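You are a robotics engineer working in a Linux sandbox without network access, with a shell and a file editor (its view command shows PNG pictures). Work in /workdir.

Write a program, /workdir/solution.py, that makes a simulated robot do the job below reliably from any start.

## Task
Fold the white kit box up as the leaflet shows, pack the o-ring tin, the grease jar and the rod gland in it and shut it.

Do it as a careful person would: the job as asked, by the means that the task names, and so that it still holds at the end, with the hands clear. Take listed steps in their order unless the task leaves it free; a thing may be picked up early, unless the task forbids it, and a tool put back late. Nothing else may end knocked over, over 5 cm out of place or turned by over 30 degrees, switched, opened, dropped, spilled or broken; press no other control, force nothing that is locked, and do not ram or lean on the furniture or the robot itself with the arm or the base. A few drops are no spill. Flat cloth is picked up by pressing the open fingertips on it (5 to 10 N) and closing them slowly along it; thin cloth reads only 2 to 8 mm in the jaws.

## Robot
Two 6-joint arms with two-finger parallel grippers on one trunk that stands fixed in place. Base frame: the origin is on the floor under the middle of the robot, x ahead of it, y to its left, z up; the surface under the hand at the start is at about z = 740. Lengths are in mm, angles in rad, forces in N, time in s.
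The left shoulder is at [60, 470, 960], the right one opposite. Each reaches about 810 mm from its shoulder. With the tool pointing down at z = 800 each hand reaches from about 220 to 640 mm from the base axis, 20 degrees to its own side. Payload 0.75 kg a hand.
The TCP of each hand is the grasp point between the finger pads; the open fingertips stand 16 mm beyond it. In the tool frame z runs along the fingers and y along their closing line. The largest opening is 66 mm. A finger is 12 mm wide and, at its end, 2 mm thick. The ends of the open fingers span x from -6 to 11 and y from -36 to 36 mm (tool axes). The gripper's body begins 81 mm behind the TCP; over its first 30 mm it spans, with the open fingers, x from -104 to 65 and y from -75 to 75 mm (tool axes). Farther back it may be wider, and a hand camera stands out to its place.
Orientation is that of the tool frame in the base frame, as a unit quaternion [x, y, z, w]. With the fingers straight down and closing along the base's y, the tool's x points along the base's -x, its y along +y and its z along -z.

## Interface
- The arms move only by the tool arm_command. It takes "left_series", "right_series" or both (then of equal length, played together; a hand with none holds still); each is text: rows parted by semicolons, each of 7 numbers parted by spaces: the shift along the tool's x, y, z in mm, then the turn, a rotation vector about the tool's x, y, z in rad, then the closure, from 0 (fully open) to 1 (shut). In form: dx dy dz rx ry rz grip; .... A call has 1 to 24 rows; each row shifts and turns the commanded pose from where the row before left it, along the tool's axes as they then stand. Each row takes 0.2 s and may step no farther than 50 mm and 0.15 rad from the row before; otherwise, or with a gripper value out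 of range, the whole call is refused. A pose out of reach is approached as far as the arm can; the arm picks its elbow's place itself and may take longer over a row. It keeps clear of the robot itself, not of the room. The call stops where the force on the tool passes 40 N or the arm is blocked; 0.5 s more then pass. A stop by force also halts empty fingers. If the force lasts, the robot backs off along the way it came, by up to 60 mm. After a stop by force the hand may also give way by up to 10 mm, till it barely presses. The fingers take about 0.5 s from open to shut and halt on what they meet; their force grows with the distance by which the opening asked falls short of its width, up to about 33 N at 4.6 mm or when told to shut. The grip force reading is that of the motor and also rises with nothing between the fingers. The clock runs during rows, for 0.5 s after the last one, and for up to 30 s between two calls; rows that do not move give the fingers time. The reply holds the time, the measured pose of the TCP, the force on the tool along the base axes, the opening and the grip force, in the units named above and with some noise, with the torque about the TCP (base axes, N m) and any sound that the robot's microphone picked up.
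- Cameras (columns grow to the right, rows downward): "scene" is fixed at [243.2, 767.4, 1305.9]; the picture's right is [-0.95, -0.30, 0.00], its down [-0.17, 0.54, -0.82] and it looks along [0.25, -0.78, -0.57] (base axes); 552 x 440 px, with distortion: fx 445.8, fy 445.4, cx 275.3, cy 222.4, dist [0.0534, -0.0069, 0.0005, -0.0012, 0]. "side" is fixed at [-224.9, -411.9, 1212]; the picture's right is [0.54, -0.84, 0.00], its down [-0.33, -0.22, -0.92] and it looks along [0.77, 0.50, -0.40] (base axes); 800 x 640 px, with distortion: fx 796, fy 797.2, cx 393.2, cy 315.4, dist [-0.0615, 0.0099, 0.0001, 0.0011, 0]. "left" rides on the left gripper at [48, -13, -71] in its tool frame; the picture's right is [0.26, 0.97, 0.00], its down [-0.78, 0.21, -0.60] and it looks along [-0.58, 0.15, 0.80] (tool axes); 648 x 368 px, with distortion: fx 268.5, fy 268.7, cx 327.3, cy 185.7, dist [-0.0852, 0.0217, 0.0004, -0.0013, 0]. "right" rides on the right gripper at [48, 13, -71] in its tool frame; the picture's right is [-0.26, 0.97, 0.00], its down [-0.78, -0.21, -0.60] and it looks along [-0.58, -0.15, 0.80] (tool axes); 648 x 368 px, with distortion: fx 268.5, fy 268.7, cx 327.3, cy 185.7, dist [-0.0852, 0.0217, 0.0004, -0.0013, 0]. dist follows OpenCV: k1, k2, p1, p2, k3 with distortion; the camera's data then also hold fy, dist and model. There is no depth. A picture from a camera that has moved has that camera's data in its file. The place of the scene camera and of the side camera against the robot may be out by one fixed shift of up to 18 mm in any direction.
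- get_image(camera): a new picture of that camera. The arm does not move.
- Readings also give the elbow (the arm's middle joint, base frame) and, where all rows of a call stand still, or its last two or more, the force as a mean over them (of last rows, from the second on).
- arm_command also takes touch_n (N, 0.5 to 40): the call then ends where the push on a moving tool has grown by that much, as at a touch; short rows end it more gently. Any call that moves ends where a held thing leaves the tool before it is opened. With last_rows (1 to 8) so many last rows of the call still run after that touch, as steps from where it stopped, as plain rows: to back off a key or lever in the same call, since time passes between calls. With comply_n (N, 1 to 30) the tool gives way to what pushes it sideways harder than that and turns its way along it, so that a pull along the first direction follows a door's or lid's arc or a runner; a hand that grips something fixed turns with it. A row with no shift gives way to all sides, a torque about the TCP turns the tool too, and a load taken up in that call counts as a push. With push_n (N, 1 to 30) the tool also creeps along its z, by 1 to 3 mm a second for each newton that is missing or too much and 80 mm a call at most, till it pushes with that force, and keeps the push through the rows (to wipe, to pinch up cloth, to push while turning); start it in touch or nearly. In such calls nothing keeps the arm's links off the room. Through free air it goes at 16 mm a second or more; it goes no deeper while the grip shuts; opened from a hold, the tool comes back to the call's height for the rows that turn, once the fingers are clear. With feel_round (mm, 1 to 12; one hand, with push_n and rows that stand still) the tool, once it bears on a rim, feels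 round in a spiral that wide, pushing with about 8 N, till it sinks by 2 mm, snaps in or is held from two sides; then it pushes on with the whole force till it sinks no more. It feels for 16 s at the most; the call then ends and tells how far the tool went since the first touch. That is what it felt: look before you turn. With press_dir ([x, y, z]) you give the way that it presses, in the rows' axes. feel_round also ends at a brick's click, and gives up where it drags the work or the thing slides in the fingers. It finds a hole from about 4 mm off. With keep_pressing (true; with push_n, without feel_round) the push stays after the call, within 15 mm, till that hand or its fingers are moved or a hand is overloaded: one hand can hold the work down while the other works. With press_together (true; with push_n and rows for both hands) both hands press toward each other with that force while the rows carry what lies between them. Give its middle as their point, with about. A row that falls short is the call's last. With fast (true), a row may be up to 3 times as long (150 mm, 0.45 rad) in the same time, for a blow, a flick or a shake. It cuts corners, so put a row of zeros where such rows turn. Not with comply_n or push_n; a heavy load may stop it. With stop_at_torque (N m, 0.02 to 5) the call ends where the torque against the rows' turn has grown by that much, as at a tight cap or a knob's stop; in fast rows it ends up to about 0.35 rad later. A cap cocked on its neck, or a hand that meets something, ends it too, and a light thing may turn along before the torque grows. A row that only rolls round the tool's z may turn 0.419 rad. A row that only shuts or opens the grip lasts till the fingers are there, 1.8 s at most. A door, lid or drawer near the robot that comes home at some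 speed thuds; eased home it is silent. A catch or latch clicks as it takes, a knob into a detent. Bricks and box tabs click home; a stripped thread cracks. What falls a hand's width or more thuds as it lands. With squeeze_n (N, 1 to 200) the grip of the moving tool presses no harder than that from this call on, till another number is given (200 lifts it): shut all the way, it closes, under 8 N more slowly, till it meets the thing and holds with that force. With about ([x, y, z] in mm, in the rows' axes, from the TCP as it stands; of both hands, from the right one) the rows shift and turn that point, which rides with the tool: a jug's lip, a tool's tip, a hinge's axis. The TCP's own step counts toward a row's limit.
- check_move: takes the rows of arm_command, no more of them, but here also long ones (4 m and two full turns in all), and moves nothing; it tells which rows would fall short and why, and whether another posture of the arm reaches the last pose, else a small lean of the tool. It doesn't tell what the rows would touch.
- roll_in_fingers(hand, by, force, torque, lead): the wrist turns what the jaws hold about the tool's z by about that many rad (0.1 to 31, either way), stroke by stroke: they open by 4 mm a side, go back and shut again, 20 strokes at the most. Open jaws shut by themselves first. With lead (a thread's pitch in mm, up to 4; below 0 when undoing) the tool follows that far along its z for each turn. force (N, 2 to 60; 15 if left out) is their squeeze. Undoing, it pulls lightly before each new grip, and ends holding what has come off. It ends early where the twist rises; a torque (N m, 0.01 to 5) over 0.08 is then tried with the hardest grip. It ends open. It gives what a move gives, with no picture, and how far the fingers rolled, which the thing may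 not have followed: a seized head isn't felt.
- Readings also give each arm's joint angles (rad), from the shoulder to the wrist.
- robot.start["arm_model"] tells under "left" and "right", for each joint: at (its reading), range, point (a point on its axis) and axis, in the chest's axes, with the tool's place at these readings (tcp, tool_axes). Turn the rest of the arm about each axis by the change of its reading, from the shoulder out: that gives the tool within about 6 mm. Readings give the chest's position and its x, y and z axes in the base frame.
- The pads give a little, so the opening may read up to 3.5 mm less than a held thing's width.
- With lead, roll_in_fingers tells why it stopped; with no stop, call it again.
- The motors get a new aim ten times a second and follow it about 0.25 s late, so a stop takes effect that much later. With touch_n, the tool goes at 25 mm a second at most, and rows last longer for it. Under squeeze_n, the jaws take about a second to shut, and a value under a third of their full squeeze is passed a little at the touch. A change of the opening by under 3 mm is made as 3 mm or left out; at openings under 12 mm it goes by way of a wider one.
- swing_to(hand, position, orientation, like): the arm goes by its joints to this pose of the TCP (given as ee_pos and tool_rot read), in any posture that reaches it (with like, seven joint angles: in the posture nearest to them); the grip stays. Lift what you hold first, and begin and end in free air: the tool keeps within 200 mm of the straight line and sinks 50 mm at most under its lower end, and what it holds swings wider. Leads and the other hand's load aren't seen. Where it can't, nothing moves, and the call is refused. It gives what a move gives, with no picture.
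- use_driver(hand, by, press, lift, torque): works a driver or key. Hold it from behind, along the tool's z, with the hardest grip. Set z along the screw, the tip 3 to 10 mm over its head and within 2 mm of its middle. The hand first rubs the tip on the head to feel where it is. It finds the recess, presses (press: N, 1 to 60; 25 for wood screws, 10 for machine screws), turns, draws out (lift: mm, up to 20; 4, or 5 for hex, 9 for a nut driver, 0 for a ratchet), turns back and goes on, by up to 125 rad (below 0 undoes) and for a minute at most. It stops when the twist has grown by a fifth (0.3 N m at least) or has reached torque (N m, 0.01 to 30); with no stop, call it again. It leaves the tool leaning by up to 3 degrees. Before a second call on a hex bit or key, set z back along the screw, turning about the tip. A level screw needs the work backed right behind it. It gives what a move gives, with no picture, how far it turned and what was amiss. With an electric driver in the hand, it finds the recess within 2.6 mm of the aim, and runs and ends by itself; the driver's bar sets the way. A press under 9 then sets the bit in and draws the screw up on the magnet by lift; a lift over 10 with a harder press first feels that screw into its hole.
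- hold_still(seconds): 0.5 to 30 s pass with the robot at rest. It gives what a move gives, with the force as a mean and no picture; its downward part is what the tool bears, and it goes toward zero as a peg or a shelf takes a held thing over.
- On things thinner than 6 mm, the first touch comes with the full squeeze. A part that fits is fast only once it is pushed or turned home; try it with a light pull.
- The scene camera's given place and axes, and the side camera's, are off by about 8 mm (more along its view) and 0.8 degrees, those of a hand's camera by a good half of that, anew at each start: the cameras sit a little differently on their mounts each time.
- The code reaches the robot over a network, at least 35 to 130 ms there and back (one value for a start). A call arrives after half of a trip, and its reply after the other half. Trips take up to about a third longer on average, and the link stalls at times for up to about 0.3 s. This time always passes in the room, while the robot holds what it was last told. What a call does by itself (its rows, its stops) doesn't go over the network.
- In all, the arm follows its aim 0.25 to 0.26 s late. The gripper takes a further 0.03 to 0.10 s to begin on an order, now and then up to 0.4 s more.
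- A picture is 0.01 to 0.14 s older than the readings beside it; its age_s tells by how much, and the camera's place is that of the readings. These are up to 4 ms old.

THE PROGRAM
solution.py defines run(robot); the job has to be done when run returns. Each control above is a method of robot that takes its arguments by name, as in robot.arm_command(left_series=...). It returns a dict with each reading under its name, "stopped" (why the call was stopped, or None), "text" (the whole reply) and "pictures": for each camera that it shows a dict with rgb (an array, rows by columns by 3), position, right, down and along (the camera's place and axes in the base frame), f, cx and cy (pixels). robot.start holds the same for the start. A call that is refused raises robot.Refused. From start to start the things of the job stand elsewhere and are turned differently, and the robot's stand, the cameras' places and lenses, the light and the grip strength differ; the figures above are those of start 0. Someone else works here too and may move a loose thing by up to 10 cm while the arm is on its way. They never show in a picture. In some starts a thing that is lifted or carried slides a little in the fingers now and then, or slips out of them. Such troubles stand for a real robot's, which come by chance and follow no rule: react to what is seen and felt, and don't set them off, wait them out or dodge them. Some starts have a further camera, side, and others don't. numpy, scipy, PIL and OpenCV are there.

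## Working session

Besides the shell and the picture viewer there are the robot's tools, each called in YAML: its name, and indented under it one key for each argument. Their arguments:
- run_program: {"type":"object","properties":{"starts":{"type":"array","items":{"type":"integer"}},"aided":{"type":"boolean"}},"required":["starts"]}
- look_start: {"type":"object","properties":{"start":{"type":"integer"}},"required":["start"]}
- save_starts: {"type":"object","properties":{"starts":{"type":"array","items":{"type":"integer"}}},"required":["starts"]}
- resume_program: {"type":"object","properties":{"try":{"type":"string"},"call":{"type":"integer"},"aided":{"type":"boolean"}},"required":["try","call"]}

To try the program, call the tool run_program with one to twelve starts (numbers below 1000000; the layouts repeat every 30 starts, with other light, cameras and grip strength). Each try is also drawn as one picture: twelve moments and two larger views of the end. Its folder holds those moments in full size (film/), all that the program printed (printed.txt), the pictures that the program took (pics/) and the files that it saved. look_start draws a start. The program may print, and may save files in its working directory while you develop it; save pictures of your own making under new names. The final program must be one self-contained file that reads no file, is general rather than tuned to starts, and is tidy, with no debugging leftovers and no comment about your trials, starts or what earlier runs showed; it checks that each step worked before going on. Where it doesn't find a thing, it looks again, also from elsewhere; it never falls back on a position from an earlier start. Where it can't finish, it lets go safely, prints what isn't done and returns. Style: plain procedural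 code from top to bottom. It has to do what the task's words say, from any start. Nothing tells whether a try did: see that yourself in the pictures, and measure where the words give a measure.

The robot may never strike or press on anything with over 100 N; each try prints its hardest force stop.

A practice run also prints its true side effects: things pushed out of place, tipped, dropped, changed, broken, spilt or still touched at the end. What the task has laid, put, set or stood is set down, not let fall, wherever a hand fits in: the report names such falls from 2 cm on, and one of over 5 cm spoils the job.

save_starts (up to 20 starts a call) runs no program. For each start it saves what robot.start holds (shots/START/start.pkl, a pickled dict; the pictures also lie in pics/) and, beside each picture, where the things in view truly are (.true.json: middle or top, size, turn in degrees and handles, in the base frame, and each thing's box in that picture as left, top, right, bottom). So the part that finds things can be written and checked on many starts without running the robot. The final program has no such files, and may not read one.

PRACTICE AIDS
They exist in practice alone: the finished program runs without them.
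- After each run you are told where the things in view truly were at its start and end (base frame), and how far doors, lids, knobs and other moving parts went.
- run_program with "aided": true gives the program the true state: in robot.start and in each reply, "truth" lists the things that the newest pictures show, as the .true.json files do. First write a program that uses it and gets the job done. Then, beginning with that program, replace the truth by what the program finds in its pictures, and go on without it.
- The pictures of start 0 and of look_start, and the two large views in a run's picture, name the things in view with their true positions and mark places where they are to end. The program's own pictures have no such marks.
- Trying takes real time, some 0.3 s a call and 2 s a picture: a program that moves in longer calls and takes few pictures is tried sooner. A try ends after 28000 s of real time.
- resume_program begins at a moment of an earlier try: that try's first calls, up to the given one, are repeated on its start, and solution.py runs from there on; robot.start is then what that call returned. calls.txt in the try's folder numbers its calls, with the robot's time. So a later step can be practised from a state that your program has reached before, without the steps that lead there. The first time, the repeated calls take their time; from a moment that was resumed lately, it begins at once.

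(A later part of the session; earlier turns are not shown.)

```bash
cd /workdir && ls && wc -l src/*.py && cat b.sh lv.sh && cat src/d_look.py
```

```text
__pycache__
b.sh
dev
geo.py
l.sh
l2.sh
l3.sh
lg.sh
lib0.py
ll.sh
lv.sh
pics
rect.py
runs
shots
solution.py
src
src_v1
start0
tab.py
v
w
  169 src/a_geom.py
  212 src/b_arm.py
  200 src/c2_fit.py
   35 src/c3_items.py
  165 src/c_see.py
  160 src/d_look.py
  857 src/e_steps.py
    4 src/x.py
   25 src/y_truth.py
  117 src/z_dev.py
 1944 total
#!/bin/bash
cd /workdir; cat src/a_geom.py src/b_arm.py src/c_see.py src/c2_fit.py src/c3_items.py src/d_look.py src/e_steps.py src/z_dev.py "$@" > solution.py; echo "run = wrap(run)" >> solution.py; python3 -m py_compile solution.py
#!/bin/bash
for f in /workdir/runs/$1/log.txt; do echo == $f; grep -E "${2:-\* (truth|print|lever)|>>}" $f | sed 's/ o(.*//; s/\* truth //; s/, 74[12].0//; s/\.0\([] ,]\)/\1/g; s/ [rl][fb]e=-[0-9]*//g' | cut -c1-${3:-140}; done


# ---------------------------------------------------------------- looking

# Where the hands wait, with the box in view between their open fingers; and other poses to look from.
READY = {'left': pose(leaning(-80, 3, -15), (330, 320, 1050)), 'right': pose(leaning(58, 9, 25), (282, -210, 1005))}
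ELSEWHERE = [{'left': pose(leaning(-70, 5, 0), (420, 290, 1040)), 'right': pose(leaning(62, 5, 0), (390, -190, 1040))},
             {'left': pose(leaning(-45, 0, -20), (290, 230, 1060)), 'right': pose(leaning(45, 0, 10), (290, -130, 1060))}]

# Views of the blank for calibration: a place over it (box frame), then the tool's swing, tilt and roll.
COARSE_VIEWS = [((-60, 0, 220), 0, 0, 0), ((-40, -40, 120), 0, 10, 45), ((0, 0, 130), 0, 30, -45)]
FINE_VIEWS = [((-40, -40, 120), 0, 10, 45), ((0, 0, 110), 0, 40, 110), ((-20, 0, 150), 0, 10, 0),
              ((0, 30, 110), 0, 35, -110), ((-110, 0, 110), 40, 30, 0), ((-90, 100, 130), -20, -10, -30)]

# The right hand's views of the items: beside the box, over the box, and further round.
ITEM_VIEWS = [pose(leaning(20, -8, 10), (360, -240, 1030)), pose(leaning(60, -6, 0), (340, -70, 1000)),
              pose(leaning(10, -8, 0), (350, -380, 1030)), pose(leaning(30, -8, 0), (440, -230, 1030)),
              pose(leaning(50, -20, 0), (270, -220, 1030))]


def hand_view(hand):
    picture = take_picture(hand)
    fingers = finger_mask(picture, S.mount[hand], S.reply[hand + '_opening'])
    return as_view(picture, tool(hand) @ S.mount[hand], fingers)


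def fixed_views():
    pictures = [take_picture(name) for name in S.robot.start['pictures'] if name not in HANDS]
    return [as_view(picture, camera_pose(picture), False) for picture in pictures]


def learn_from_blank(hand):
    """One Kalman step on the arms' errors and the blank's place, from a picture of the flat blank."""
    def camera(x):
        return inverse(box_at(x[24:])) @ tool(hand, x[:24]) @ S.mount[hand]

    view, x = hand_view(hand), np.r_[S.errors, box_state()]
    blue = np.exp(view['logs'][..., 2]) - 8
    light, expected = blue / np.nanpercentile(blue, 89), camera(x)
    J = np.array([between(expected, camera(x + d)) / 1e-4 for d in np.eye(len(x)) * 1e-4]).T
    spread = J @ S.doubt @ J.T + np.diag([0.002] * 3 + [0.5] * 3) ** 2
    prior, wide = np.linalg.inv(spread), spread[0, 0] + spread[1, 1] > 0.025 ** 2
    starts = [expected, inverse(locate_box([view], S.box, S.angles)) @ view['camera']]
    fits = [fit_blank(view, light, start, prior, (20, 12, 8, 4, 3)[not wide:]) for start in starts[:1 + wide]]
    seen, information, count = max(fits, key=lambda fit: fit[2])
    surprise = between(expected, seen)
    if not wide:
        surprise = np.linalg.solve(information + prior * 1e-3, (information + prior) @ surprise)
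    spread = spread + 2 * np.linalg.inv(information + prior * 1e-3)
    misfit = surprise @ np.linalg.solve(spread, surprise)
    note('calib', hand, count, surprise * (57.3, 57.3, 57.3, 1, 1, 1), 'chi %.1f' % misfit)
    if count < 40 or misfit > 60:
        return False
    aim = joints_for(hand, S.goal[hand])
    gain = S.doubt @ J.T @ np.linalg.inv(spread)
    x = x + gain @ surprise
    S.errors, S.box, S.doubt = x[:24], box_at(x[24:]), S.doubt - gain @ J @ S.doubt
    S.goal[hand] = tool_at(hand, aim)
    return True


def calibrate(views, box_doubt):
    """Show the flat blank to each hand from several sides; whether most of the pictures fitted."""
    S.doubt[24:], S.doubt[:, 24:] = 0, 0
    S.doubt[24:, 24:] = np.diag(box_doubt) ** 2
    for hand, s in (('left', 1), ('right', -1)):
        fitted = 0
        for (x, y, z), swing, tilt, roll in views:
            point = apply(S.box, (x, y * s if y > 50 else y, z))
            point[0] = np.clip(point[0], 300, 480)
            R = leaning(heading(hand, point) + s * swing, tilt, s * roll)
            while stretch(hand, pose(R, point)) > 560:
                point += 5 * unit((SHOULDER[hand] - point) * (1, 1, 0))
            travel({hand: pose(R, point)}, OPEN)
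            fitted += learn_from_blank(hand)
        withdraw(hand)
        if fitted + learn_from_blank(hand) < 0.7 * len(views):
            return False
    return True


def survey():
    """Find the hand cameras' mounts and the flat blank, and calibrate the arms on it."""
    mounts = {hand: [fit_mount(hand, S.robot.start['pictures'][hand])] for hand in HANDS}
    for poses in (READY, *ELSEWHERE):
        travel(poses, OPEN)
        for hand in HANDS:
            mounts[hand].append(fit_mount(hand, take_picture(hand)))
            S.mount[hand] = max(mounts[hand], key=lambda fit: fit[1])[0]
            note('mount', hand, [m[1] for m in mounts[hand]])
        views = [hand_view(hand) for hand in HANDS] + fixed_views()
        S.box = search_box(views, on_table(390, 120, 0), S.angles, (80, 200, 200), 25)
        S.box = search_box(views, S.box, S.angles, (12, 30, 30), 10)
        report('search')
        S.doubt = np.diag(np.r_[ARM_DOUBT, ARM_DOUBT, 0, 0, 0] ** 2)
        if calibrate(COARSE_VIEWS, (0.15, 60, 60)):
            return
        S.errors = np.zeros(24)
        for hand in HANDS:
            S.goal[hand] = tool(hand)
    raise GiveUp('finding the flat box')


def expect(name, angle):
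    """Note the angle at which a crease should come to rest, for the next look to check."""
    S.angles[name] = angle
    S.unsure.add(name)


def look():
    """Find the box and the angles of its creases; where the first pictures do not settle it, look from elsewhere too."""
    sprung = {name: max(S.seen[name], 0.62 * (S.angles[name] - 10)) for name in S.unsure}
    guesses, views = [S.angles, S.seen, {**S.angles, **sprung}] if S.unsure else [S.angles], []
    for poses in (None, *ELSEWHERE):
        if poses:
            travel(poses, OPEN)
        views += [hand_view(hand) for hand in HANDS]
        box, angles, found = fit_box(views, S.box, guesses, S.unsure, S.locked)
        judge(box, angles, found)
        if found > 0.8:
            break
    if poses:
        travel(READY, OPEN)
    if found < 0.6:
        raise GiveUp('finding the box')
    S.box, S.angles, S.seen, S.unsure = box, angles, dict(angles), set()


def glance(hand):
    """On the way down, make sure that the box still lies where it was seen."""
    views = [hand_view(hand)]
    fits = [refine_box(views, box, S.seen, {}, (7, 4, 3))[0] for box in (S.box, locate_box(views, S.box, S.seen))]
    stayed, moved = (support(views, box, S.seen)[0].sum() for box in fits)
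    if np.linalg.norm(between(S.box, fits[int(moved > stayed + 20)])[3:]) > 12 and max(stayed, moved) > 15:
        raise Failed('the box has been moved')


def find_items():
    """Look with the right hand, from one place after another, till all the items are found."""
    best, S.table_views = {name: (0, None) for name in ITEMS}, []
    for T in ITEM_VIEWS:
        travel({'right': T}, OPEN)
        S.table_views.append(hand_view('right'))
        for name in ITEMS:
            best[name] = max(best[name], spot_item(S.table_views[-1], name, (450, -150), 280), key=lambda fit: fit[0])
        if min(fit for fit, _ in best.values()) > 0.7:
            break
    travel({'right': READY['right']})
    judge_items(best)
    for name, (fit, point) in best.items():
        if fit < 0.5:
            raise GiveUp('finding the ' + name)
        S.items[name] = point


def bare_table(point):
    """How much of the table round a point has been seen to be bare."""
    colours = np.array([from_above(view, point, 44, TABLE)[1] for view in S.table_views])
    redness, yellowness, darkness = np.moveaxis(colours, -1, 0)
    return ((redness > 0.03) & (redness + yellowness > 0.17) & (yellowness < 0.42) & (darkness < 1)).any(0).mean()
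```

```bash
cd /workdir && cat src/e_steps.py
```

```text
# ---------------------------------------------------------------- moves that many steps share

# Where on the table (x, y, turn) the arms reach best for each part of the job.
NEAR_SIDE_PLACE, FAR_SIDE_PLACE, FRONT_PLACE = (435, 40, 0), (343, 18, 0), (370, 25, 0)
LID_PLACE, PACKING_PLACE = (355, 55, -15), (365, -10, -15)


def until(done, step, what, tries=4, checks=(look,)):
    """Do a step and check it, as often as it takes to work."""
    S.vigour = 1.0
    for _ in range(tries):
        if done():
            return
        try:
            step()
        except Failed as reason:
            print('%s: %s; trying again' % (what, reason))
            let_go()
        for check in checks:
            check()
    if not done():
        raise GiveUp(what)


def withdraw(*hands):
    """Straight up, then to the waiting poses."""
    for hand in hands:
        move(hand, [raised(S.goal[hand], max(15, TABLE + 120 - S.goal[hand][2, 3]))], 20)
    travel({hand: READY[hand] for hand in hands}, OPEN)


def let_go():
    """Loosen the jaws and draw the hands back out of whatever they were doing."""
    for _ in range(3):
        try:
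            busy = [hand for hand in HANDS if np.linalg.norm(S.goal[hand][:3, 3] - READY[hand][:3, 3]) > 20]
            for hand in busy:
                play({hand: [row(tool(hand), S.opening[hand])]}, yielding=True)
                if S.reply[hand + '_opening'] > 0.5:
                    jaws(hand, min(OPEN, S.reply[hand + '_opening'] + 14), squeeze_n=200)
                move(hand, [backed(S.goal[hand], 55)], 12)
            if busy:
                withdraw(*busy)
            return
        except Failed as reason:
            print('drawing back: %s' % reason)


def come_down(hand, T, opening):
    travel({hand: raised(T, max(20, TABLE + 120 - T[2, 3]))}, opening)
    glance(hand)
    move(hand, [T], 20)


def smooth(keys, step=6):
    """Rows that lead through key rows in small steps."""
    path = [keys[0]]
    for (A, opening_a, force_a), (B, opening_b, force_b) in zip(keys, keys[1:]):
        poses = line(A, B, step, 0.08)
        for T, u in zip(poses, np.arange(1, len(poses) + 1) / len(poses)):
            path.append(row(T, opening_a + (opening_b - opening_a) * u, force_a + (force_b - force_a) * u))
    return path


def from_box(path):
    return [row(S.box @ T, opening, S.box[:3, :3] @ force) for T, opening, force in path]


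def here(hand):
    return row(inverse(S.box) @ S.goal[hand], S.opening[hand])


def work(hand, path, brace=0.0, yielding=False):
    """Follow rows given in the box frame. With brace, the hand that holds the box down leans against the push."""
    paths = {hand: from_box(path)}
    if brace:
        helper = other(hand)
        S.drift[helper] = np.zeros(6)
        paths[helper] = [row(S.goal[helper], S.opening[helper], -S.pressure * UP - brace * force * (1, 1, 0))
                         for _, _, force in paths[hand]]
    play(paths, yielding)


def tip_at(R, point):
    return pose(R, np.asarray(point, float) - R @ TIP)


def on_card(R, x, y):
    """The pose at which the shut fingertips touch flat card with their lowest corner."""
    return tip_at(R, (x, y, CARD + abs(R[2, 0]) * TIP_WIDTH / 2 + abs(R[2, 1]) * 2.1))


def hold_down(hand, T, force):
    """Press the shut fingertips on the card at a pose in the box frame."""
    T = S.box @ T
    come_down(hand, raised(T, 10), 0)
    play({hand: [row(raised(T, z), 0) for z in (6, 3, 0)] + [row(T, 0, -force * k * UP) for k in (0.2, 0.5, 1, 1)]})
    S.pressure, S.anchor = force, apply(tool(hand), TIP)


def follow(hand):
    """The box goes where the fingertips that hold it down have gone."""
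    tip = apply(tool(hand), TIP)
    S.box, S.anchor = shift(*(tip - S.anchor)[:2]) @ S.box, tip


def pinch(hand, what, least, most):
    if not least <= jaws(hand, 0) <= most:
        raise Failed('the jaws missed the %s' % what)


def cramped(T):
    """By how much the hand's body at a low pose comes too near the robot's own front."""
    corners = [(x, s * y, z) for x, y, z in ((65, 22, -66), (65, 22, -92), (32, 75, -81), (-32, 75, -81)) for s in (1, -1)]
    return max(0, 205 - apply(T, corners)[:, 0].min())


def lies_at(place, within=12):
    off = between(on_table(*place), S.box)
    return np.linalg.norm(off[3:]) < within and abs(off[2]) < within / 200


# ---------------------------------------------------------------- sliding the blank

def places_toward(place):
    a, b = box_state(), np.array([np.radians(place[2]), *place[:2]])
    count = int(max(np.linalg.norm(b[1:] - a[1:]) / 10, abs(b[0] - a[0]) * 25)) + 3
    return [box_at(state) for state in np.linspace(a, a + 1.08 * (b - a), count)]


def dragging_poses(hand, places):
    """Poses of a fingertip that rides on the blank through places, at a spot that the arm reaches well."""
    def riding(point, tilt):
        return raised(on_card(leaning(heading(hand, point), tilt), *point[:2]), TABLE)

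    def least_tilt(point):
        return next((tilt for tilt in range(40) if stretch(hand, riding(point, tilt)) < 510), 40)

    choices, front = [], (-115, -60, -170) if S.angles['front wall'] < 5 else (0,)
    for x in (0, -55, 55):
        for y in (front if hand == 'right' else (200, 150, 260)):
            points = np.array([apply(B, (x, y, 0)) for B in places])
            tilts = np.linspace(least_tilt(points[0]), least_tilt(points[-1]), len(points))
            poses = [riding(point, tilt) for point, tilt in zip(points, tilts)]
            far = max(0, max(stretch(hand, T) for T in poses) - 520)
            tight = max(cramped(T) for T in poses) + max(0, points[:, 0].max() - 520)
            choices.append((3 * len(choices) + tilts.max() + far + 3 * tight, poses))
    return min(choices, key=lambda choice: choice[0])[1]


def slide_blank(place):
    places, paths = places_toward(place), {}
    for hand in ('right', 'left'):
        poses = dragging_poses(hand, places)
        way = poses[-1][:3, 3] - poses[0][:3, 3]
        force = -8 * UP + 3 * way / (np.linalg.norm(way) + 2)
        hold_down(hand, inverse(S.box) @ poses[0], 8)
        paths[hand] = [row(T, 0, force) for T in poses + poses[-1:]] + [row(poses[-1], 0, -6 * UP)]
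    play(paths)
    S.box = places[-1]
    withdraw(*HANDS)


def blank_lies_at(place):
    """Whether the blank is where the next move needs it; if not, it is slid there, to be looked at again."""
    if lies_at(place):
        return True
    slide_blank(place)
    return False


# ---------------------------------------------------------------- the side walls

def hinge(point, outward, ahead, tilt, skew):
    """A crease of the floor, and how the open hand stands astride it: tilted along it toward ahead."""
    outward, ahead = np.array([*outward, 0.0]), np.array([*ahead, 0.0])
    return SimpleNamespace(point=np.array([*point, 0.0]), outward=outward, ahead=ahead, tilt=tilt, skew=skew,
                           outer=np.sign(np.cross(UP, ahead) @ outward))


def astride(crease, lean):
    """Tool axes astride a crease, leaning outward so that the outer finger is the lower."""
    return (rz(crease.skew * crease.outer) @ turn(np.cross(UP, crease.outward), lean)
            @ turn(np.cross(crease.ahead, UP), crease.tilt) @ pointing(-UP, np.cross(UP, crease.ahead)))


def finger_corner(crease, R, offset):
    """From the TCP to the lower corner of the fingertip that stands at an offset outward."""
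    corners = [R @ (TIP + (x, crease.outer * offset, 0)) for x in (-TIP_WIDTH / 2, TIP_WIDTH / 2)]
    return min(corners, key=lambda corner: corner[2])


def outer_tip(crease, r, z, lean, push=0.0, lift=0.0, opening=OPEN):
    """A row with the outer fingertip r out from the crease and z up, pushing inward and lifting."""
    R = astride(crease, lean)
    T = pose(R, crease.point + r * crease.outward + z * UP - finger_corner(crease, R, opening / 2))
    return row(T, opening, lift * UP - push * crease.outward)


def take_edge(hand, crease):
    """Slide the outer fingertip along the table to the side's cut edge, set the inner one on the floor, and squeeze."""
    keys = ((6, 7, 6, 0, 0), (6, 3, 6, 0, 0), (6, 0, 6, 0, 1), (6, 0, 6, 0, 2), (3, 0, 6, 2, 2), (0, 0, 6, 2, 2), (-3, 0, 6, 2, 2),
            (-3, 0, 6, 2, 2), (-3, 0, 4, 2, 2), *((-3, 0, 2.3, 2, down) for down in (4, 7, 10, 12, 13.5, 13.5)))
    work(hand, [outer_tip(crease, WALL + r, z, lean, push, -down) for r, z, lean, push, down in keys])
    jaws(hand, 46, 1, squeeze_n=9)


def lever(creases, angles, heights=(0,), efforts=(1,)):
    """Turn hands (hand -> crease) about their inner fingertips, which press on the floor."""
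    paths = {hand: [] for hand in creases}
    for hand, crease in creases.items():
        for angle, z, effort in np.broadcast(angles, heights, efforts):
            R = astride(crease, 2.3 - angle)
            T = pose(R, crease.point - 16 * crease.outward + (CARD + z) * UP - finger_corner(crease, R, -OPEN / 2))
            paths[hand] += from_box([row(T, S.opening[hand], -effort * (14 * UP + 1.5 * crease.outward))])
    play(paths, yielding=True)


def leave_edge(creases, angle):
    lever(creases, angle, 0, (0.8, 0.6, 0.4))
    S.opening.update({hand: min(OPEN, S.reply[hand + '_opening'] + 1) for hand in creases})
    lever(creases, angle, (0, 5, 12), 0)
    for hand in creases:
        jaws(hand, OPEN, 1, squeeze_n=200)


def lever_up(s):
    """One hand lifts the side a little by its cut edge, so that both get a full hold on that edge.
    Turning both then bends the crease, and the side stays off the table."""
    creases = {hand: hinge((s * SIDE_X, e * 74), (s, 0), (0, -e), 23 - e, 4) for hand, e in zip(HANDS, (1, -1))}
    first = {'left': creases['left']}
    for hand in HANDS:
        come_down(hand, S.box @ outer_tip(creases[hand], WALL + 6, 12, 6)[0], OPEN)
    take_edge('left', creases['left'])
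    expect(side(s), 16)
    lever(first, (1, 3, 5, 7.5))
    fingers(s, 'left')
    take_edge('right', creases['right'])
    leave_edge(first, 7.5)
    take_edge('left', creases['left'])
    fingers(s, 'right')
    lever(creases, np.linspace(1, 28, 14))
    fingers(s, 'left')
    fingers(s, 'right')
    wait(2)
    leave_edge(creases, 28)
    withdraw(*HANDS)


def fold_over(hand, crease, angle, weight, shove):
    """Push a side up from its angle and far past upright, so that it springs back to upright."""
    def over(a, lean, push, lift):
        r, z = 0.76 * WALL * polar(a)
        return outer_tip(crease, r, z + CARD, lean, push, lift, 30)

    if angle < 40:
        keys = [outer_tip(crease, WALL + 10, 12, 12), outer_tip(crease, WALL + 6, 2.5, 12),
                outer_tip(crease, WALL * 0.88, 2.5, 12), outer_tip(crease, WALL * 0.75, WALL * 0.3, 12, 2),
                outer_tip(crease, WALL * 0.4, WALL * 0.5, 12, 3, 0, 48)]
    else:
        r = WALL * polar(angle)[0]
        keys = [outer_tip(crease, r + 24, WALL * 0.6, 12), outer_tip(crease, r * 0.5 + 6, WALL * 0.6, 12, 2, 0, 48)]
    come_down(hand, S.box @ keys[0][0], OPEN)
    follow(other(hand))
    keys += [over(a, 12 + (a - 90) * 0.2, *(polar(a)[::-1] * a / 33)) for a in (90, 104, 118, 132)]
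    work(hand, smooth(keys), 0.5)
    follow(other(hand))
    path = [over(132 + 18 * u, 21, shove, -4 - weight * u) for u in np.linspace(0, 1, 7)]
    work(hand, path, 0.5)
    wait(4)
    keys = [outer_tip(crease, r, z, lean, opening=opening) for r, z, lean, opening in
            ((-WALL * 0.4, WALL * 0.65, 18, 30), (0, WALL * 0.8, 15, 30), (18, WALL * 0.8, 10, 40), (18, WALL + 25, 5, 40))]
    work(hand, smooth(path[-1:] + keys, 12), 0.3)


def stand_side(s):
    hand, angle = 'right' if s < 0 else 'left', S.angles[side(s)]
    if s < 0:
        crease, weight, shove = hinge((-SIDE_X, -20), (-1, 0), (0, 1), 20, 4), 12, 2.5
        hold_down('left', on_card(ry(-10) @ rx(-36) @ rz(115) @ DOWN, 35, 10), 16)
    else:
        crease, weight, shove = hinge((SIDE_X, 40), (1, 0), (0, -1), 38, 4), 10, 0
        hold_down('right', on_card(ry(-11) @ rx(34) @ rz(17) @ DOWN, -35, 10), 16)
    expect(side(s), 88)
    expect(ear(s, 1), -32)
    expect(ear(s, -1), -32)
    fold_over(hand, crease, angle, weight, shove)
    withdraw(hand, other(hand))


def raise_side(s):
    flat = S.angles[side(s)] < 8
    if blank_lies_at(NEAR_SIDE_PLACE if s < 0 else FRONT_PLACE if flat else FAR_SIDE_PLACE):
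        lever_up(s) if flat else stand_side(s)


# ---------------------------------------------------------------- the ears

def edge_grip(name, angles, point, toward, flip):
    """The pose (box frame) that takes a panel by its faces at a point, the fingers pointing along it."""
    R = pointing(np.array([*toward, 0.0]), flip * UP)
    return panel_pose(name, angles) @ pose(R, (*point, CARD / 2) - R[:, 0] * TIP[0])


def ear_grip(s, e, angle, radius, depth):
    angles = {side(s): min(S.angles[side(s)], 90), ear(s, e): angle}
    return edge_grip(ear(s, e), angles, (s * (147.5 - depth), e * (83.3 + radius)), (-s, 0), -e)


def take_from_above(hand, T, opening, what, least=0.8, most=5):
    T = S.box @ T
    come_down(hand, raised(T, 42), opening)
    move(hand, [T], 12)
    pinch(hand, what, least, most)


def turn_ear(s, e):
    if not blank_lies_at(FAR_SIDE_PLACE if s > 0 else FRONT_PLACE):
        return
    hand, helper = ('left', 'right') if e > 0 else ('right', 'left')
    y = -170 if e > 0 else 200
    hold_down(helper, on_card(S.box[:3, :3].T @ leaning(heading(helper, apply(S.box, (0, y, 0))), 10), 0, y), 12)
    angle = max(S.angles[ear(s, e)], -8 if s < 0 else -22)
    take_from_above(hand, ear_grip(s, e, angle, 45, 4), 58, 'ear')
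    expect(ear(s, e), 89)
    work(hand, [row(ear_grip(s, e, a, 45, 4), 0) for a in np.linspace(angle, 157, int((157 - angle) / 8) + 2)])
    wait(4)
    work(hand, [row(ear_grip(s, e, a, 45, 4), 0) for a in np.linspace(157, 90, 9)])
    jaws(hand, 26)
    withdraw(hand, helper)


# ---------------------------------------------------------------- the front wall

FRONT = hinge((0, -END_Y), (0, -1), (1, 0), 12, 0)
FRONT_PANELS = ('front wall', 'wall top', 'inner wall')


def rolled():
    """How far the inner wall is turned against the front wall."""
    return S.angles['wall top'] + S.angles['inner wall']


def hold_floor():
    hold_down('left', on_card(rx(-30) @ pointing(-UP, np.array([0.0, 1.0, 0.0])), 0, 40), 14)


def tip_tray():
    """Tip the tray forward by an ear: that bends the front wall's crease, and the wall then stays off the table."""
    grip = ear_grip(-1, -1, S.angles[ear(-1, -1)] - 3, 34, 16)
    take_from_above('right', grip, 36, 'ear')
    expect('front wall', 16)
    path = [about((0, -END_Y, CARD / 2), rx(a)) @ grip for a in np.linspace(0, 40, 12)]
    work('right', [row(T, 0, -2 * UP) for T in path])
    wait(1)
    work('right', [row(T, 0) for T in path[::-1]])
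    jaws('right', 33)
    withdraw('right')


def stand_front_wall():
    """Slip a finger under the front wall and push it upright; it springs back half way."""
    crease = hinge((0, -END_Y), (0, -1), (1, 0), 12, 4)
< truncated lines 366-478 >
...s():
    """Push on top of the front wall, harder and harder, till the tabs are right home."""
    top = tip_at(leaning(90), (0, WALL_Y + 2, WALL + CARD + 1))
    travel({'right': S.box @ raised(top, 30)}, 0)
    work('right', [row(raised(top, z), 0) for z in (20, 12, 6, 3, 0)] + [row(top, 0, -4 * UP)])
    S.drift['right'][2] *= -0.7
    for down in (9, 13, 16, 19, 22):
        work('right', [row(top, 0, -down * UP)] * 2)
        note('* pressed', down, S.clicks)
        if (S.clicks and down >= 16) or np.linalg.norm(S.reply['right_wrist_force']) > 31:
            break


def latched():
    """The tabs have clicked, and the front wall, which would spring back by itself, stays up."""
    return S.clicks > 0 and S.angles['front wall'] > 78


def fold_front_wall():
    wall = S.angles['front wall']
    if not lies_at(FRONT_PLACE, 35):
        slide_blank(FRONT_PLACE)
    elif wall > 75 and rolled() > 115:
        straddle_front_wall()
    elif rolled() > 30:
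        roll_inner_wall()
    elif wall > 33:
        break_wall_top()
    elif wall > 9:
        stand_front_wall()
    else:
        tip_tray()


# ---------------------------------------------------------------- the back wall, the wings and the flap

def wall_grip(x, tilt):
    return tip_at(ry(-tilt) @ DOWN, (x, WALL_Y, 18))


def take_front_wall(hand, x, tilt):
    take_from_above(hand, wall_grip(x, tilt), 40, 'front wall', 5, 13)


def leave_front_wall(hand):
    jaws(hand, 33)
    withdraw(hand)


def carry_box(place):
    take_front_wall('right', 0, 12)
    target = on_table(*place) @ wall_grip(0, 12)
    move('right', [raised(S.goal['right'], 3), raised(target, 3), target], 12, 1)
    S.box = on_table(*place)
    leave_front_wall('right')


def raise_back_wall():
    """Tip the tray onto its back while the lid lies on the table; the back wall then stays well up."""
    take_front_wall('left', -15, 8)
    expect('back wall', 33)
    expect('lid', -1)
    path = [about((0, END_Y, CARD / 2), rx(-a)) @ wall_grip(-15, 8) for a in np.linspace(0, 92, 24)]
    work('left', [row(T, 0, -2 * UP) for T in path])
    wait(3)
    work('left', [row(T, 0) for T in path[::-1]])
    leave_front_wall('left')


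def lid_panel_grip(name, angle):
    angles = {**S.angles, name: angle}
    if name == 'lid flap':
        return edge_grip(name, angles, (0, 333), polar(-80), -1)
    s = 1 if name == wing(1) else -1
    return edge_grip(name, angles, (s * 129.5, 274), polar(-90 - s * np.interp(angle, (105, 140), (4, 26))), s)


def bend(name, farthest, rest):
    """Take a wing or the flap by its faces and bend it so far that it springs back to rest."""
    angle = S.angles[name]
    T = S.box @ lid_panel_grip(name, angle)
    travel({'left': pose(leaning(-90, 35), (390, 350, 1000))}, 46)
    travel({'left': backed(T, 60)})
    move('left', [T], 12)
    pinch('left', name, 0.8, 5)
    expect(name, rest)
    work('left', [row(lid_panel_grip(name, a), 0) for a in np.linspace(angle, farthest, int((farthest - angle) / 6) + 3)])
    wait(4)
    work('left', [row(lid_panel_grip(name, a), 0) for a in np.linspace(farthest, rest, 10)])
    jaws('left', 26)
    move('left', [backed(S.goal['left'], 70)], 20)


# name: how far it is bent, where it comes to rest, the least angle that will do
LID_BENDS = {wing(1): (168, 91, 85), wing(-1): (168, 91, 85), 'lid flap': (124, 70, 60)}


def unbent():
    return [name for name, (_, _, least) in LID_BENDS.items() if S.angles[name] < least]


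def bend_wings_and_flap():
    take_front_wall('right', 0, 12)
    for name in unbent():
        bend(name, *LID_BENDS[name][:2])
    travel({'left': pose(leaning(-90, 35), (390, 350, 1000))})
    travel({'left': READY['left']}, OPEN)
    leave_front_wall('right')


# ---------------------------------------------------------------- the tin, the jar and the gland

def item_grip(point, direction, tilt):
    """The right hand's pose round an item that stands on point (x, y, z), the fingertips just clear of the ground."""
    R = leaning(direction, tilt)
    return pose(R, np.asarray(point, float) + 11 * UP - R @ (TIP[0], 0, 9))


def best_grip(name):
    """Direction and tilt: as upright as the reach allows, with the fingers clear of the other items."""
    point, choices = S.items[name], []
    for swing in (0, 20, -20, 40, -40, 60, -60, 80, -80):
        direction = heading('right', point) + swing
        fingers = [point[:2] + r * polar(direction + 90) for r in (-42, 42)]
        room = min(np.linalg.norm(f - p[:2]) - ITEMS[n][0] / 2 for f in fingers for n, p in S.items.items() if n != name)
        for tilt in range(8, 45, 4):
            T = item_grip(point, direction, tilt)
            strain = max(0, 20 - room) + max(0, stretch('right', T) - 570) + cramped(T)
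            choices.append((abs(swing) / 20 + tilt / 2 + strain, direction, tilt))
    return min(choices)[1:]


def look_down_on(name, T):
    """From above a pose that would grip an item, see just where it stands; gives how far off that is."""
    travel({'right': raised(T, 90) @ shift(x=20)}, OPEN)
    fit, point = spot_item(hand_view('right'), name, S.items[name], 110)
    judge_items({name: (fit, point)})
    if fit < 0.55:
        raise Failed('the %s is not where it should be' % name)
    off, S.items[name] = np.linalg.norm(point - S.items[name]), point
    return off


def pick_up(name):
    """Take an item in the right hand; gives the hand's tilt."""
    for _ in range(4):
        direction, tilt = best_grip(name)
        if look_down_on(name, item_grip(S.items[name], direction, tilt)) < 15:
            break
    T = item_grip(S.items[name], direction, tilt)
    move('right', [raised(T, 50), T], 12)
    if abs(jaws('right', 0, 5) - ITEMS[name][0] + 1.5) > 5:
        raise Failed('the jaws missed the %s' % name)
    return tilt


def put_down(name, point, direction, tilt, height):
    """Carry the held item at a height above the table and set it on a point."""
    T = item_grip(point, direction, tilt)
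    move('right', [raised(S.goal['right'], height)])
    travel({'right': raised(T, height - (point[2] - TABLE))})
    if S.reply['right_opening'] < ITEMS[name][0] - 8:
        raise Failed('the %s slipped out' % name)
    move('right', [raised(T, 10)])
    move('right', [raised(T, -1)], 4, 1)
    jaws('right', min(OPEN, ITEMS[name][0] + 11))
    S.items[name] = np.array([*point[:2], TABLE])
    move('right', [raised(T, 75)])
    look_down_on(name, T)
    withdraw('right')


def too_far(point):
    return stretch('right', item_grip(point, heading('right', point), 8)) > 570


def in_the_way(name):
    point, margin = S.items[name], ITEMS[name][0] / 2 + 10
    swept = [apply(inverse(B), point) for B in places_toward(NEAR_SIDE_PLACE)]
    return point[1] > -205 - margin or any(abs(p[0]) < 150 + margin and p[1] > -202 - margin for p in swept)


def parking_place(name):
    """A bare spot on the table beside the work, clear of the other items."""
    choices = []
    for x in range(320, 600, 15):
        for y in range(-262, -400, -15):
            point = np.array([x, y, TABLE])
            room = min(np.linalg.norm(point - p) for n, p in S.items.items() if n != name)
            cost = np.linalg.norm(point - S.items[name]) / 30 + max(0, 95 - room)
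            choices.append((cost + 100 * too_far(point + (15, 0, 0)) + 100 * max(0, 0.8 - bare_table(point)), x, y))
    return np.array([*min(choices)[1:], TABLE])


def park(name):
    point = parking_place(name)
    tilt = pick_up(name)
    directions = heading('right', point) + np.arange(0, 90, 10)
    wrists = np.degrees([backward('right', item_grip(point, direction, tilt))[3:5] for direction in directions])
    put_down(name, point, directions[np.argmax((abs(wrists[:, 0]) < 95) & (wrists[:, 1] > 24))], tilt, 36)


def in_box(name):
    x, y, _ = apply(inverse(S.box), S.items[name])
    return abs(x) < 85 and abs(y) < 75


def packing_place(name):
    """The item's own place on the box's floor, or the nearest one that the other items leave free."""
    diameter, _, own = ITEMS[name]
    others = [(apply(inverse(S.box), S.items[n])[:2], (ITEMS[n][0] + diameter) / 2) for n in ITEMS if n != name and in_box(n)]

    def cost(place):
        crowded = sum(max(0, apart + 4 - np.linalg.norm(np.subtract(place, p) * (1, 0.75))) for p, apart in others)
        return 20 * crowded + np.linalg.norm(np.subtract(place, own))

    return apply(S.box, (*min([own] + [(x, y) for x in range(-52, 53, 4) for y in range(-28, 29, 4)], key=cost), CARD))


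def pack(name):
    if too_far(S.items[name]):
        park(name)
    else:
        tilt = pick_up(name)
        put_down(name, packing_place(name), np.degrees(box_state()[0]), tilt, 75)


# ---------------------------------------------------------------- shutting

BACK = hinge((0, END_Y), (0, 1), (1, 0), 0, 0)
FACING_FRONT = rx(46) @ rz(-90) @ DOWN


def lean_over(lid):
    return min(68, 90 - lid + 17 * polar(lid)[1])


def behind_lid(wall, lid, reach, lean, push=0.0):
    """A row with the left hand's upper fingertip behind the lid, at a reach from its crease."""
    _, y, z = apply(panel_pose('lid', {'back wall': wall, 'lid': lid}), (0, 139.4 + reach, -1))
    across, rise = OPEN * polar(lean)
    return outer_tip(BACK, y - END_Y + across, z - rise, lean, push)


def over_lid(lid, push=0.0, down=0.0):
    """A row with the left hand astride the lid's crease: one fingertip behind the back wall, one on the lid."""
    return outer_tip(BACK, CARD / 2, 36, lean_over(lid), push, -down)


def before_front(y, z):
    """The right hand's pose with both open fingertips toward the front wall."""
    return S.box @ tip_at(FACING_FRONT, (0, y, z))


def on_flap(lid, flap, push=0.0):
    """A row with the upper corners of the right hand's open fingertips on the flap."""
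    point = apply(panel_pose('lid flap', {'back wall': 90, 'lid': lid, 'lid flap': flap}), (0, 330.6, 1.6))
    return row(tip_at(FACING_FRONT, point - FACING_FRONT[:, 0] * TIP_WIDTH / 2), OPEN, (0, push, 0))


def swing_lid_over():
    """The left hand stands the back wall up and lowers the lid most of the way, while the right one backs the box."""
    wall, lid = S.angles['back wall'], S.angles['lid']
    for name in ('back wall', 'lid', 'lid flap', wing(1), wing(-1)):
        expect(name, 90)
    stop = before_front(-89, 36)
    travel({'right': raised(backed(stop, 40), 40)}, OPEN)
    move('right', [backed(stop, 15), stop], 10)
    reach = 135 if lid < 20 else 42
    start = S.box @ behind_lid(wall - 900 / (reach + WALL), lid, reach, 68)[0]
    travel({'left': pose(leaning(-90, 35), (390, 380, 1000))}, OPEN)
    travel({'left': backed(start, 55)})
    move('left', [start])
    work('left', [behind_lid(wall + (90 - wall) * u, lid, reach + (52 - reach) * u ** 2, 68 + (lean_over(lid) - 68) * u, 3 * u)
                  for u in np.linspace(0, 1, 22)])
    peek()
    work('left', smooth([here('left')] + [over_lid(a, 2, 3) for a in np.linspace(max(30, min(lid + 5, 69)), 69, 10)], 4))
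    S.pressure = 3


def tuck_flap():
    """The right fingertips bend the flap inward and draw it down behind the front wall; the left hand backs the box."""
    move('right', [before_front(-122, 42), before_front(-122, 92)], 10)
    peek()
    work('right', [on_flap(69, a, max(0, a - 70) / 11) for a in np.linspace(52, 110, 13)], 0.7)
    peek()
    play({'left': from_box([over_lid(a, 3, 4) for a in np.linspace(69, 80, 9)]),
          'right': from_box([on_flap(a, 110, 3.5) for a in np.linspace(69, 77.5, 9)])})
    peek()
    play({'left': from_box([over_lid(81, 3 - k, 7) for k in np.linspace(0, 3, 9)]),
          'right': from_box(smooth([on_flap(77.5, 110, 3.5), row(inverse(S.box) @ before_front(-100, 68), OPEN)], 4))})
    work('left', [over_lid(a, 0, 8) for a in (82, 84, 84)])
    lag = tool('left')[2, 3] - S.goal['left'][2, 3]
    note('* lag', lag)
    peek()
    if lag > 2:
        raise Failed('the flap does not go in')


def shut_lid():
    swing_lid_over()
    checkpoint('over')
    tuck_flap()
    work('left', [over_lid(a, 0, 9) for a in (86, 88, 90, 90)])
    wait(3)
    peek()
    move('left', [backed(S.goal['left'], 40)], 5)
    move('right', [backed(S.goal['right'], 30)])
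    withdraw('left', 'right')


# ---------------------------------------------------------------- the job

def begin(robot):
    S.robot, S.reply, S.clicks, S.vigour = robot, robot.start, 0, 1.0
    S.errors, S.box, S.items = np.zeros(24), None, {}
    S.angles, S.seen, S.unsure, S.locked = dict.fromkeys(NAMES, 0.0), dict.fromkeys(NAMES, 0.0), set(), set()
    S.drift, S.command, S.goal, S.trust, S.opening, S.mount = {}, {}, {}, {}, {}, {}
    for hand in HANDS:
        start_afresh(hand)
        S.command[hand], S.trust[hand], S.opening[hand] = pose(DOWN, S.command[hand][:3, 3]), 2, OPEN


def clear_the_way():
    def blocking():
        return sorted((S.items[name][1], name) for name in ITEMS if in_the_way(name) or too_far(S.items[name]))

    find_items()
    until(lambda: not blocking(), lambda: park(blocking()[0][1]), 'making room for the blank', 8, (find_items,))
    look()


def fold_tray():
    until(lambda: lies_at(NEAR_SIDE_PLACE), lambda: slide_blank(NEAR_SIDE_PLACE), 'sliding the blank into reach')
    calibrate(FINE_VIEWS, (0.02, 4, 4))
    checkpoint('fine')
    for s in (-1, 1):
        until(lambda: S.angles[side(s)] > 82, lambda: raise_side(s), 'folding up the ' + side(s), 12)
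    checkpoint('sides')
    for s in (1, -1):
        for e in (1, -1):
            until(lambda: S.angles[ear(s, e)] > 78, lambda: turn_ear(s, e), 'turning in the ' + ear(s, e), 7)
    checkpoint('ears')
    until(latched, fold_front_wall, 'rolling the front wall', 13)
    S.locked = {name for name in NAMES if name != 'back wall' and 'lid' not in name}
    for angles in (S.angles, S.seen):
        angles.update(dict.fromkeys(S.locked, 89.7))
    checkpoint('front')


def fold_lid():
    until(lambda: lies_at(LID_PLACE), lambda: carry_box(LID_PLACE), 'moving the box into reach')
    until(lambda: S.angles['back wall'] > 26, raise_back_wall, 'folding up the back wall')
    checkpoint('back')
    until(lambda: not unbent(), bend_wings_and_flap, 'folding in the wings and the flap')
    checkpoint('lid')


def pack_and_shut():
    until(lambda: lies_at(PACKING_PLACE), lambda: carry_box(PACKING_PLACE), 'moving the box to the items')
    find_items()
    for name in (*ITEMS, *ITEMS):
        until(lambda: in_box(name), lambda: pack(name), 'packing the ' + name, 5, (look, find_items))
    checkpoint('packed')
    until(lambda: S.angles['back wall'] + S.angles['lid'] > 175, shut_lid, 'shutting the lid')


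def run(robot):
    begin(robot)
    try:
        survey()
        checkpoint('coarse')
        clear_the_way()
        fold_tray()
        fold_lid()
        pack_and_shut()
        print('The box is folded, packed and shut.')
    except (Failed, GiveUp) as reason:
        let_go()
        print('Not done: %s, and the steps after it.' % reason)
```

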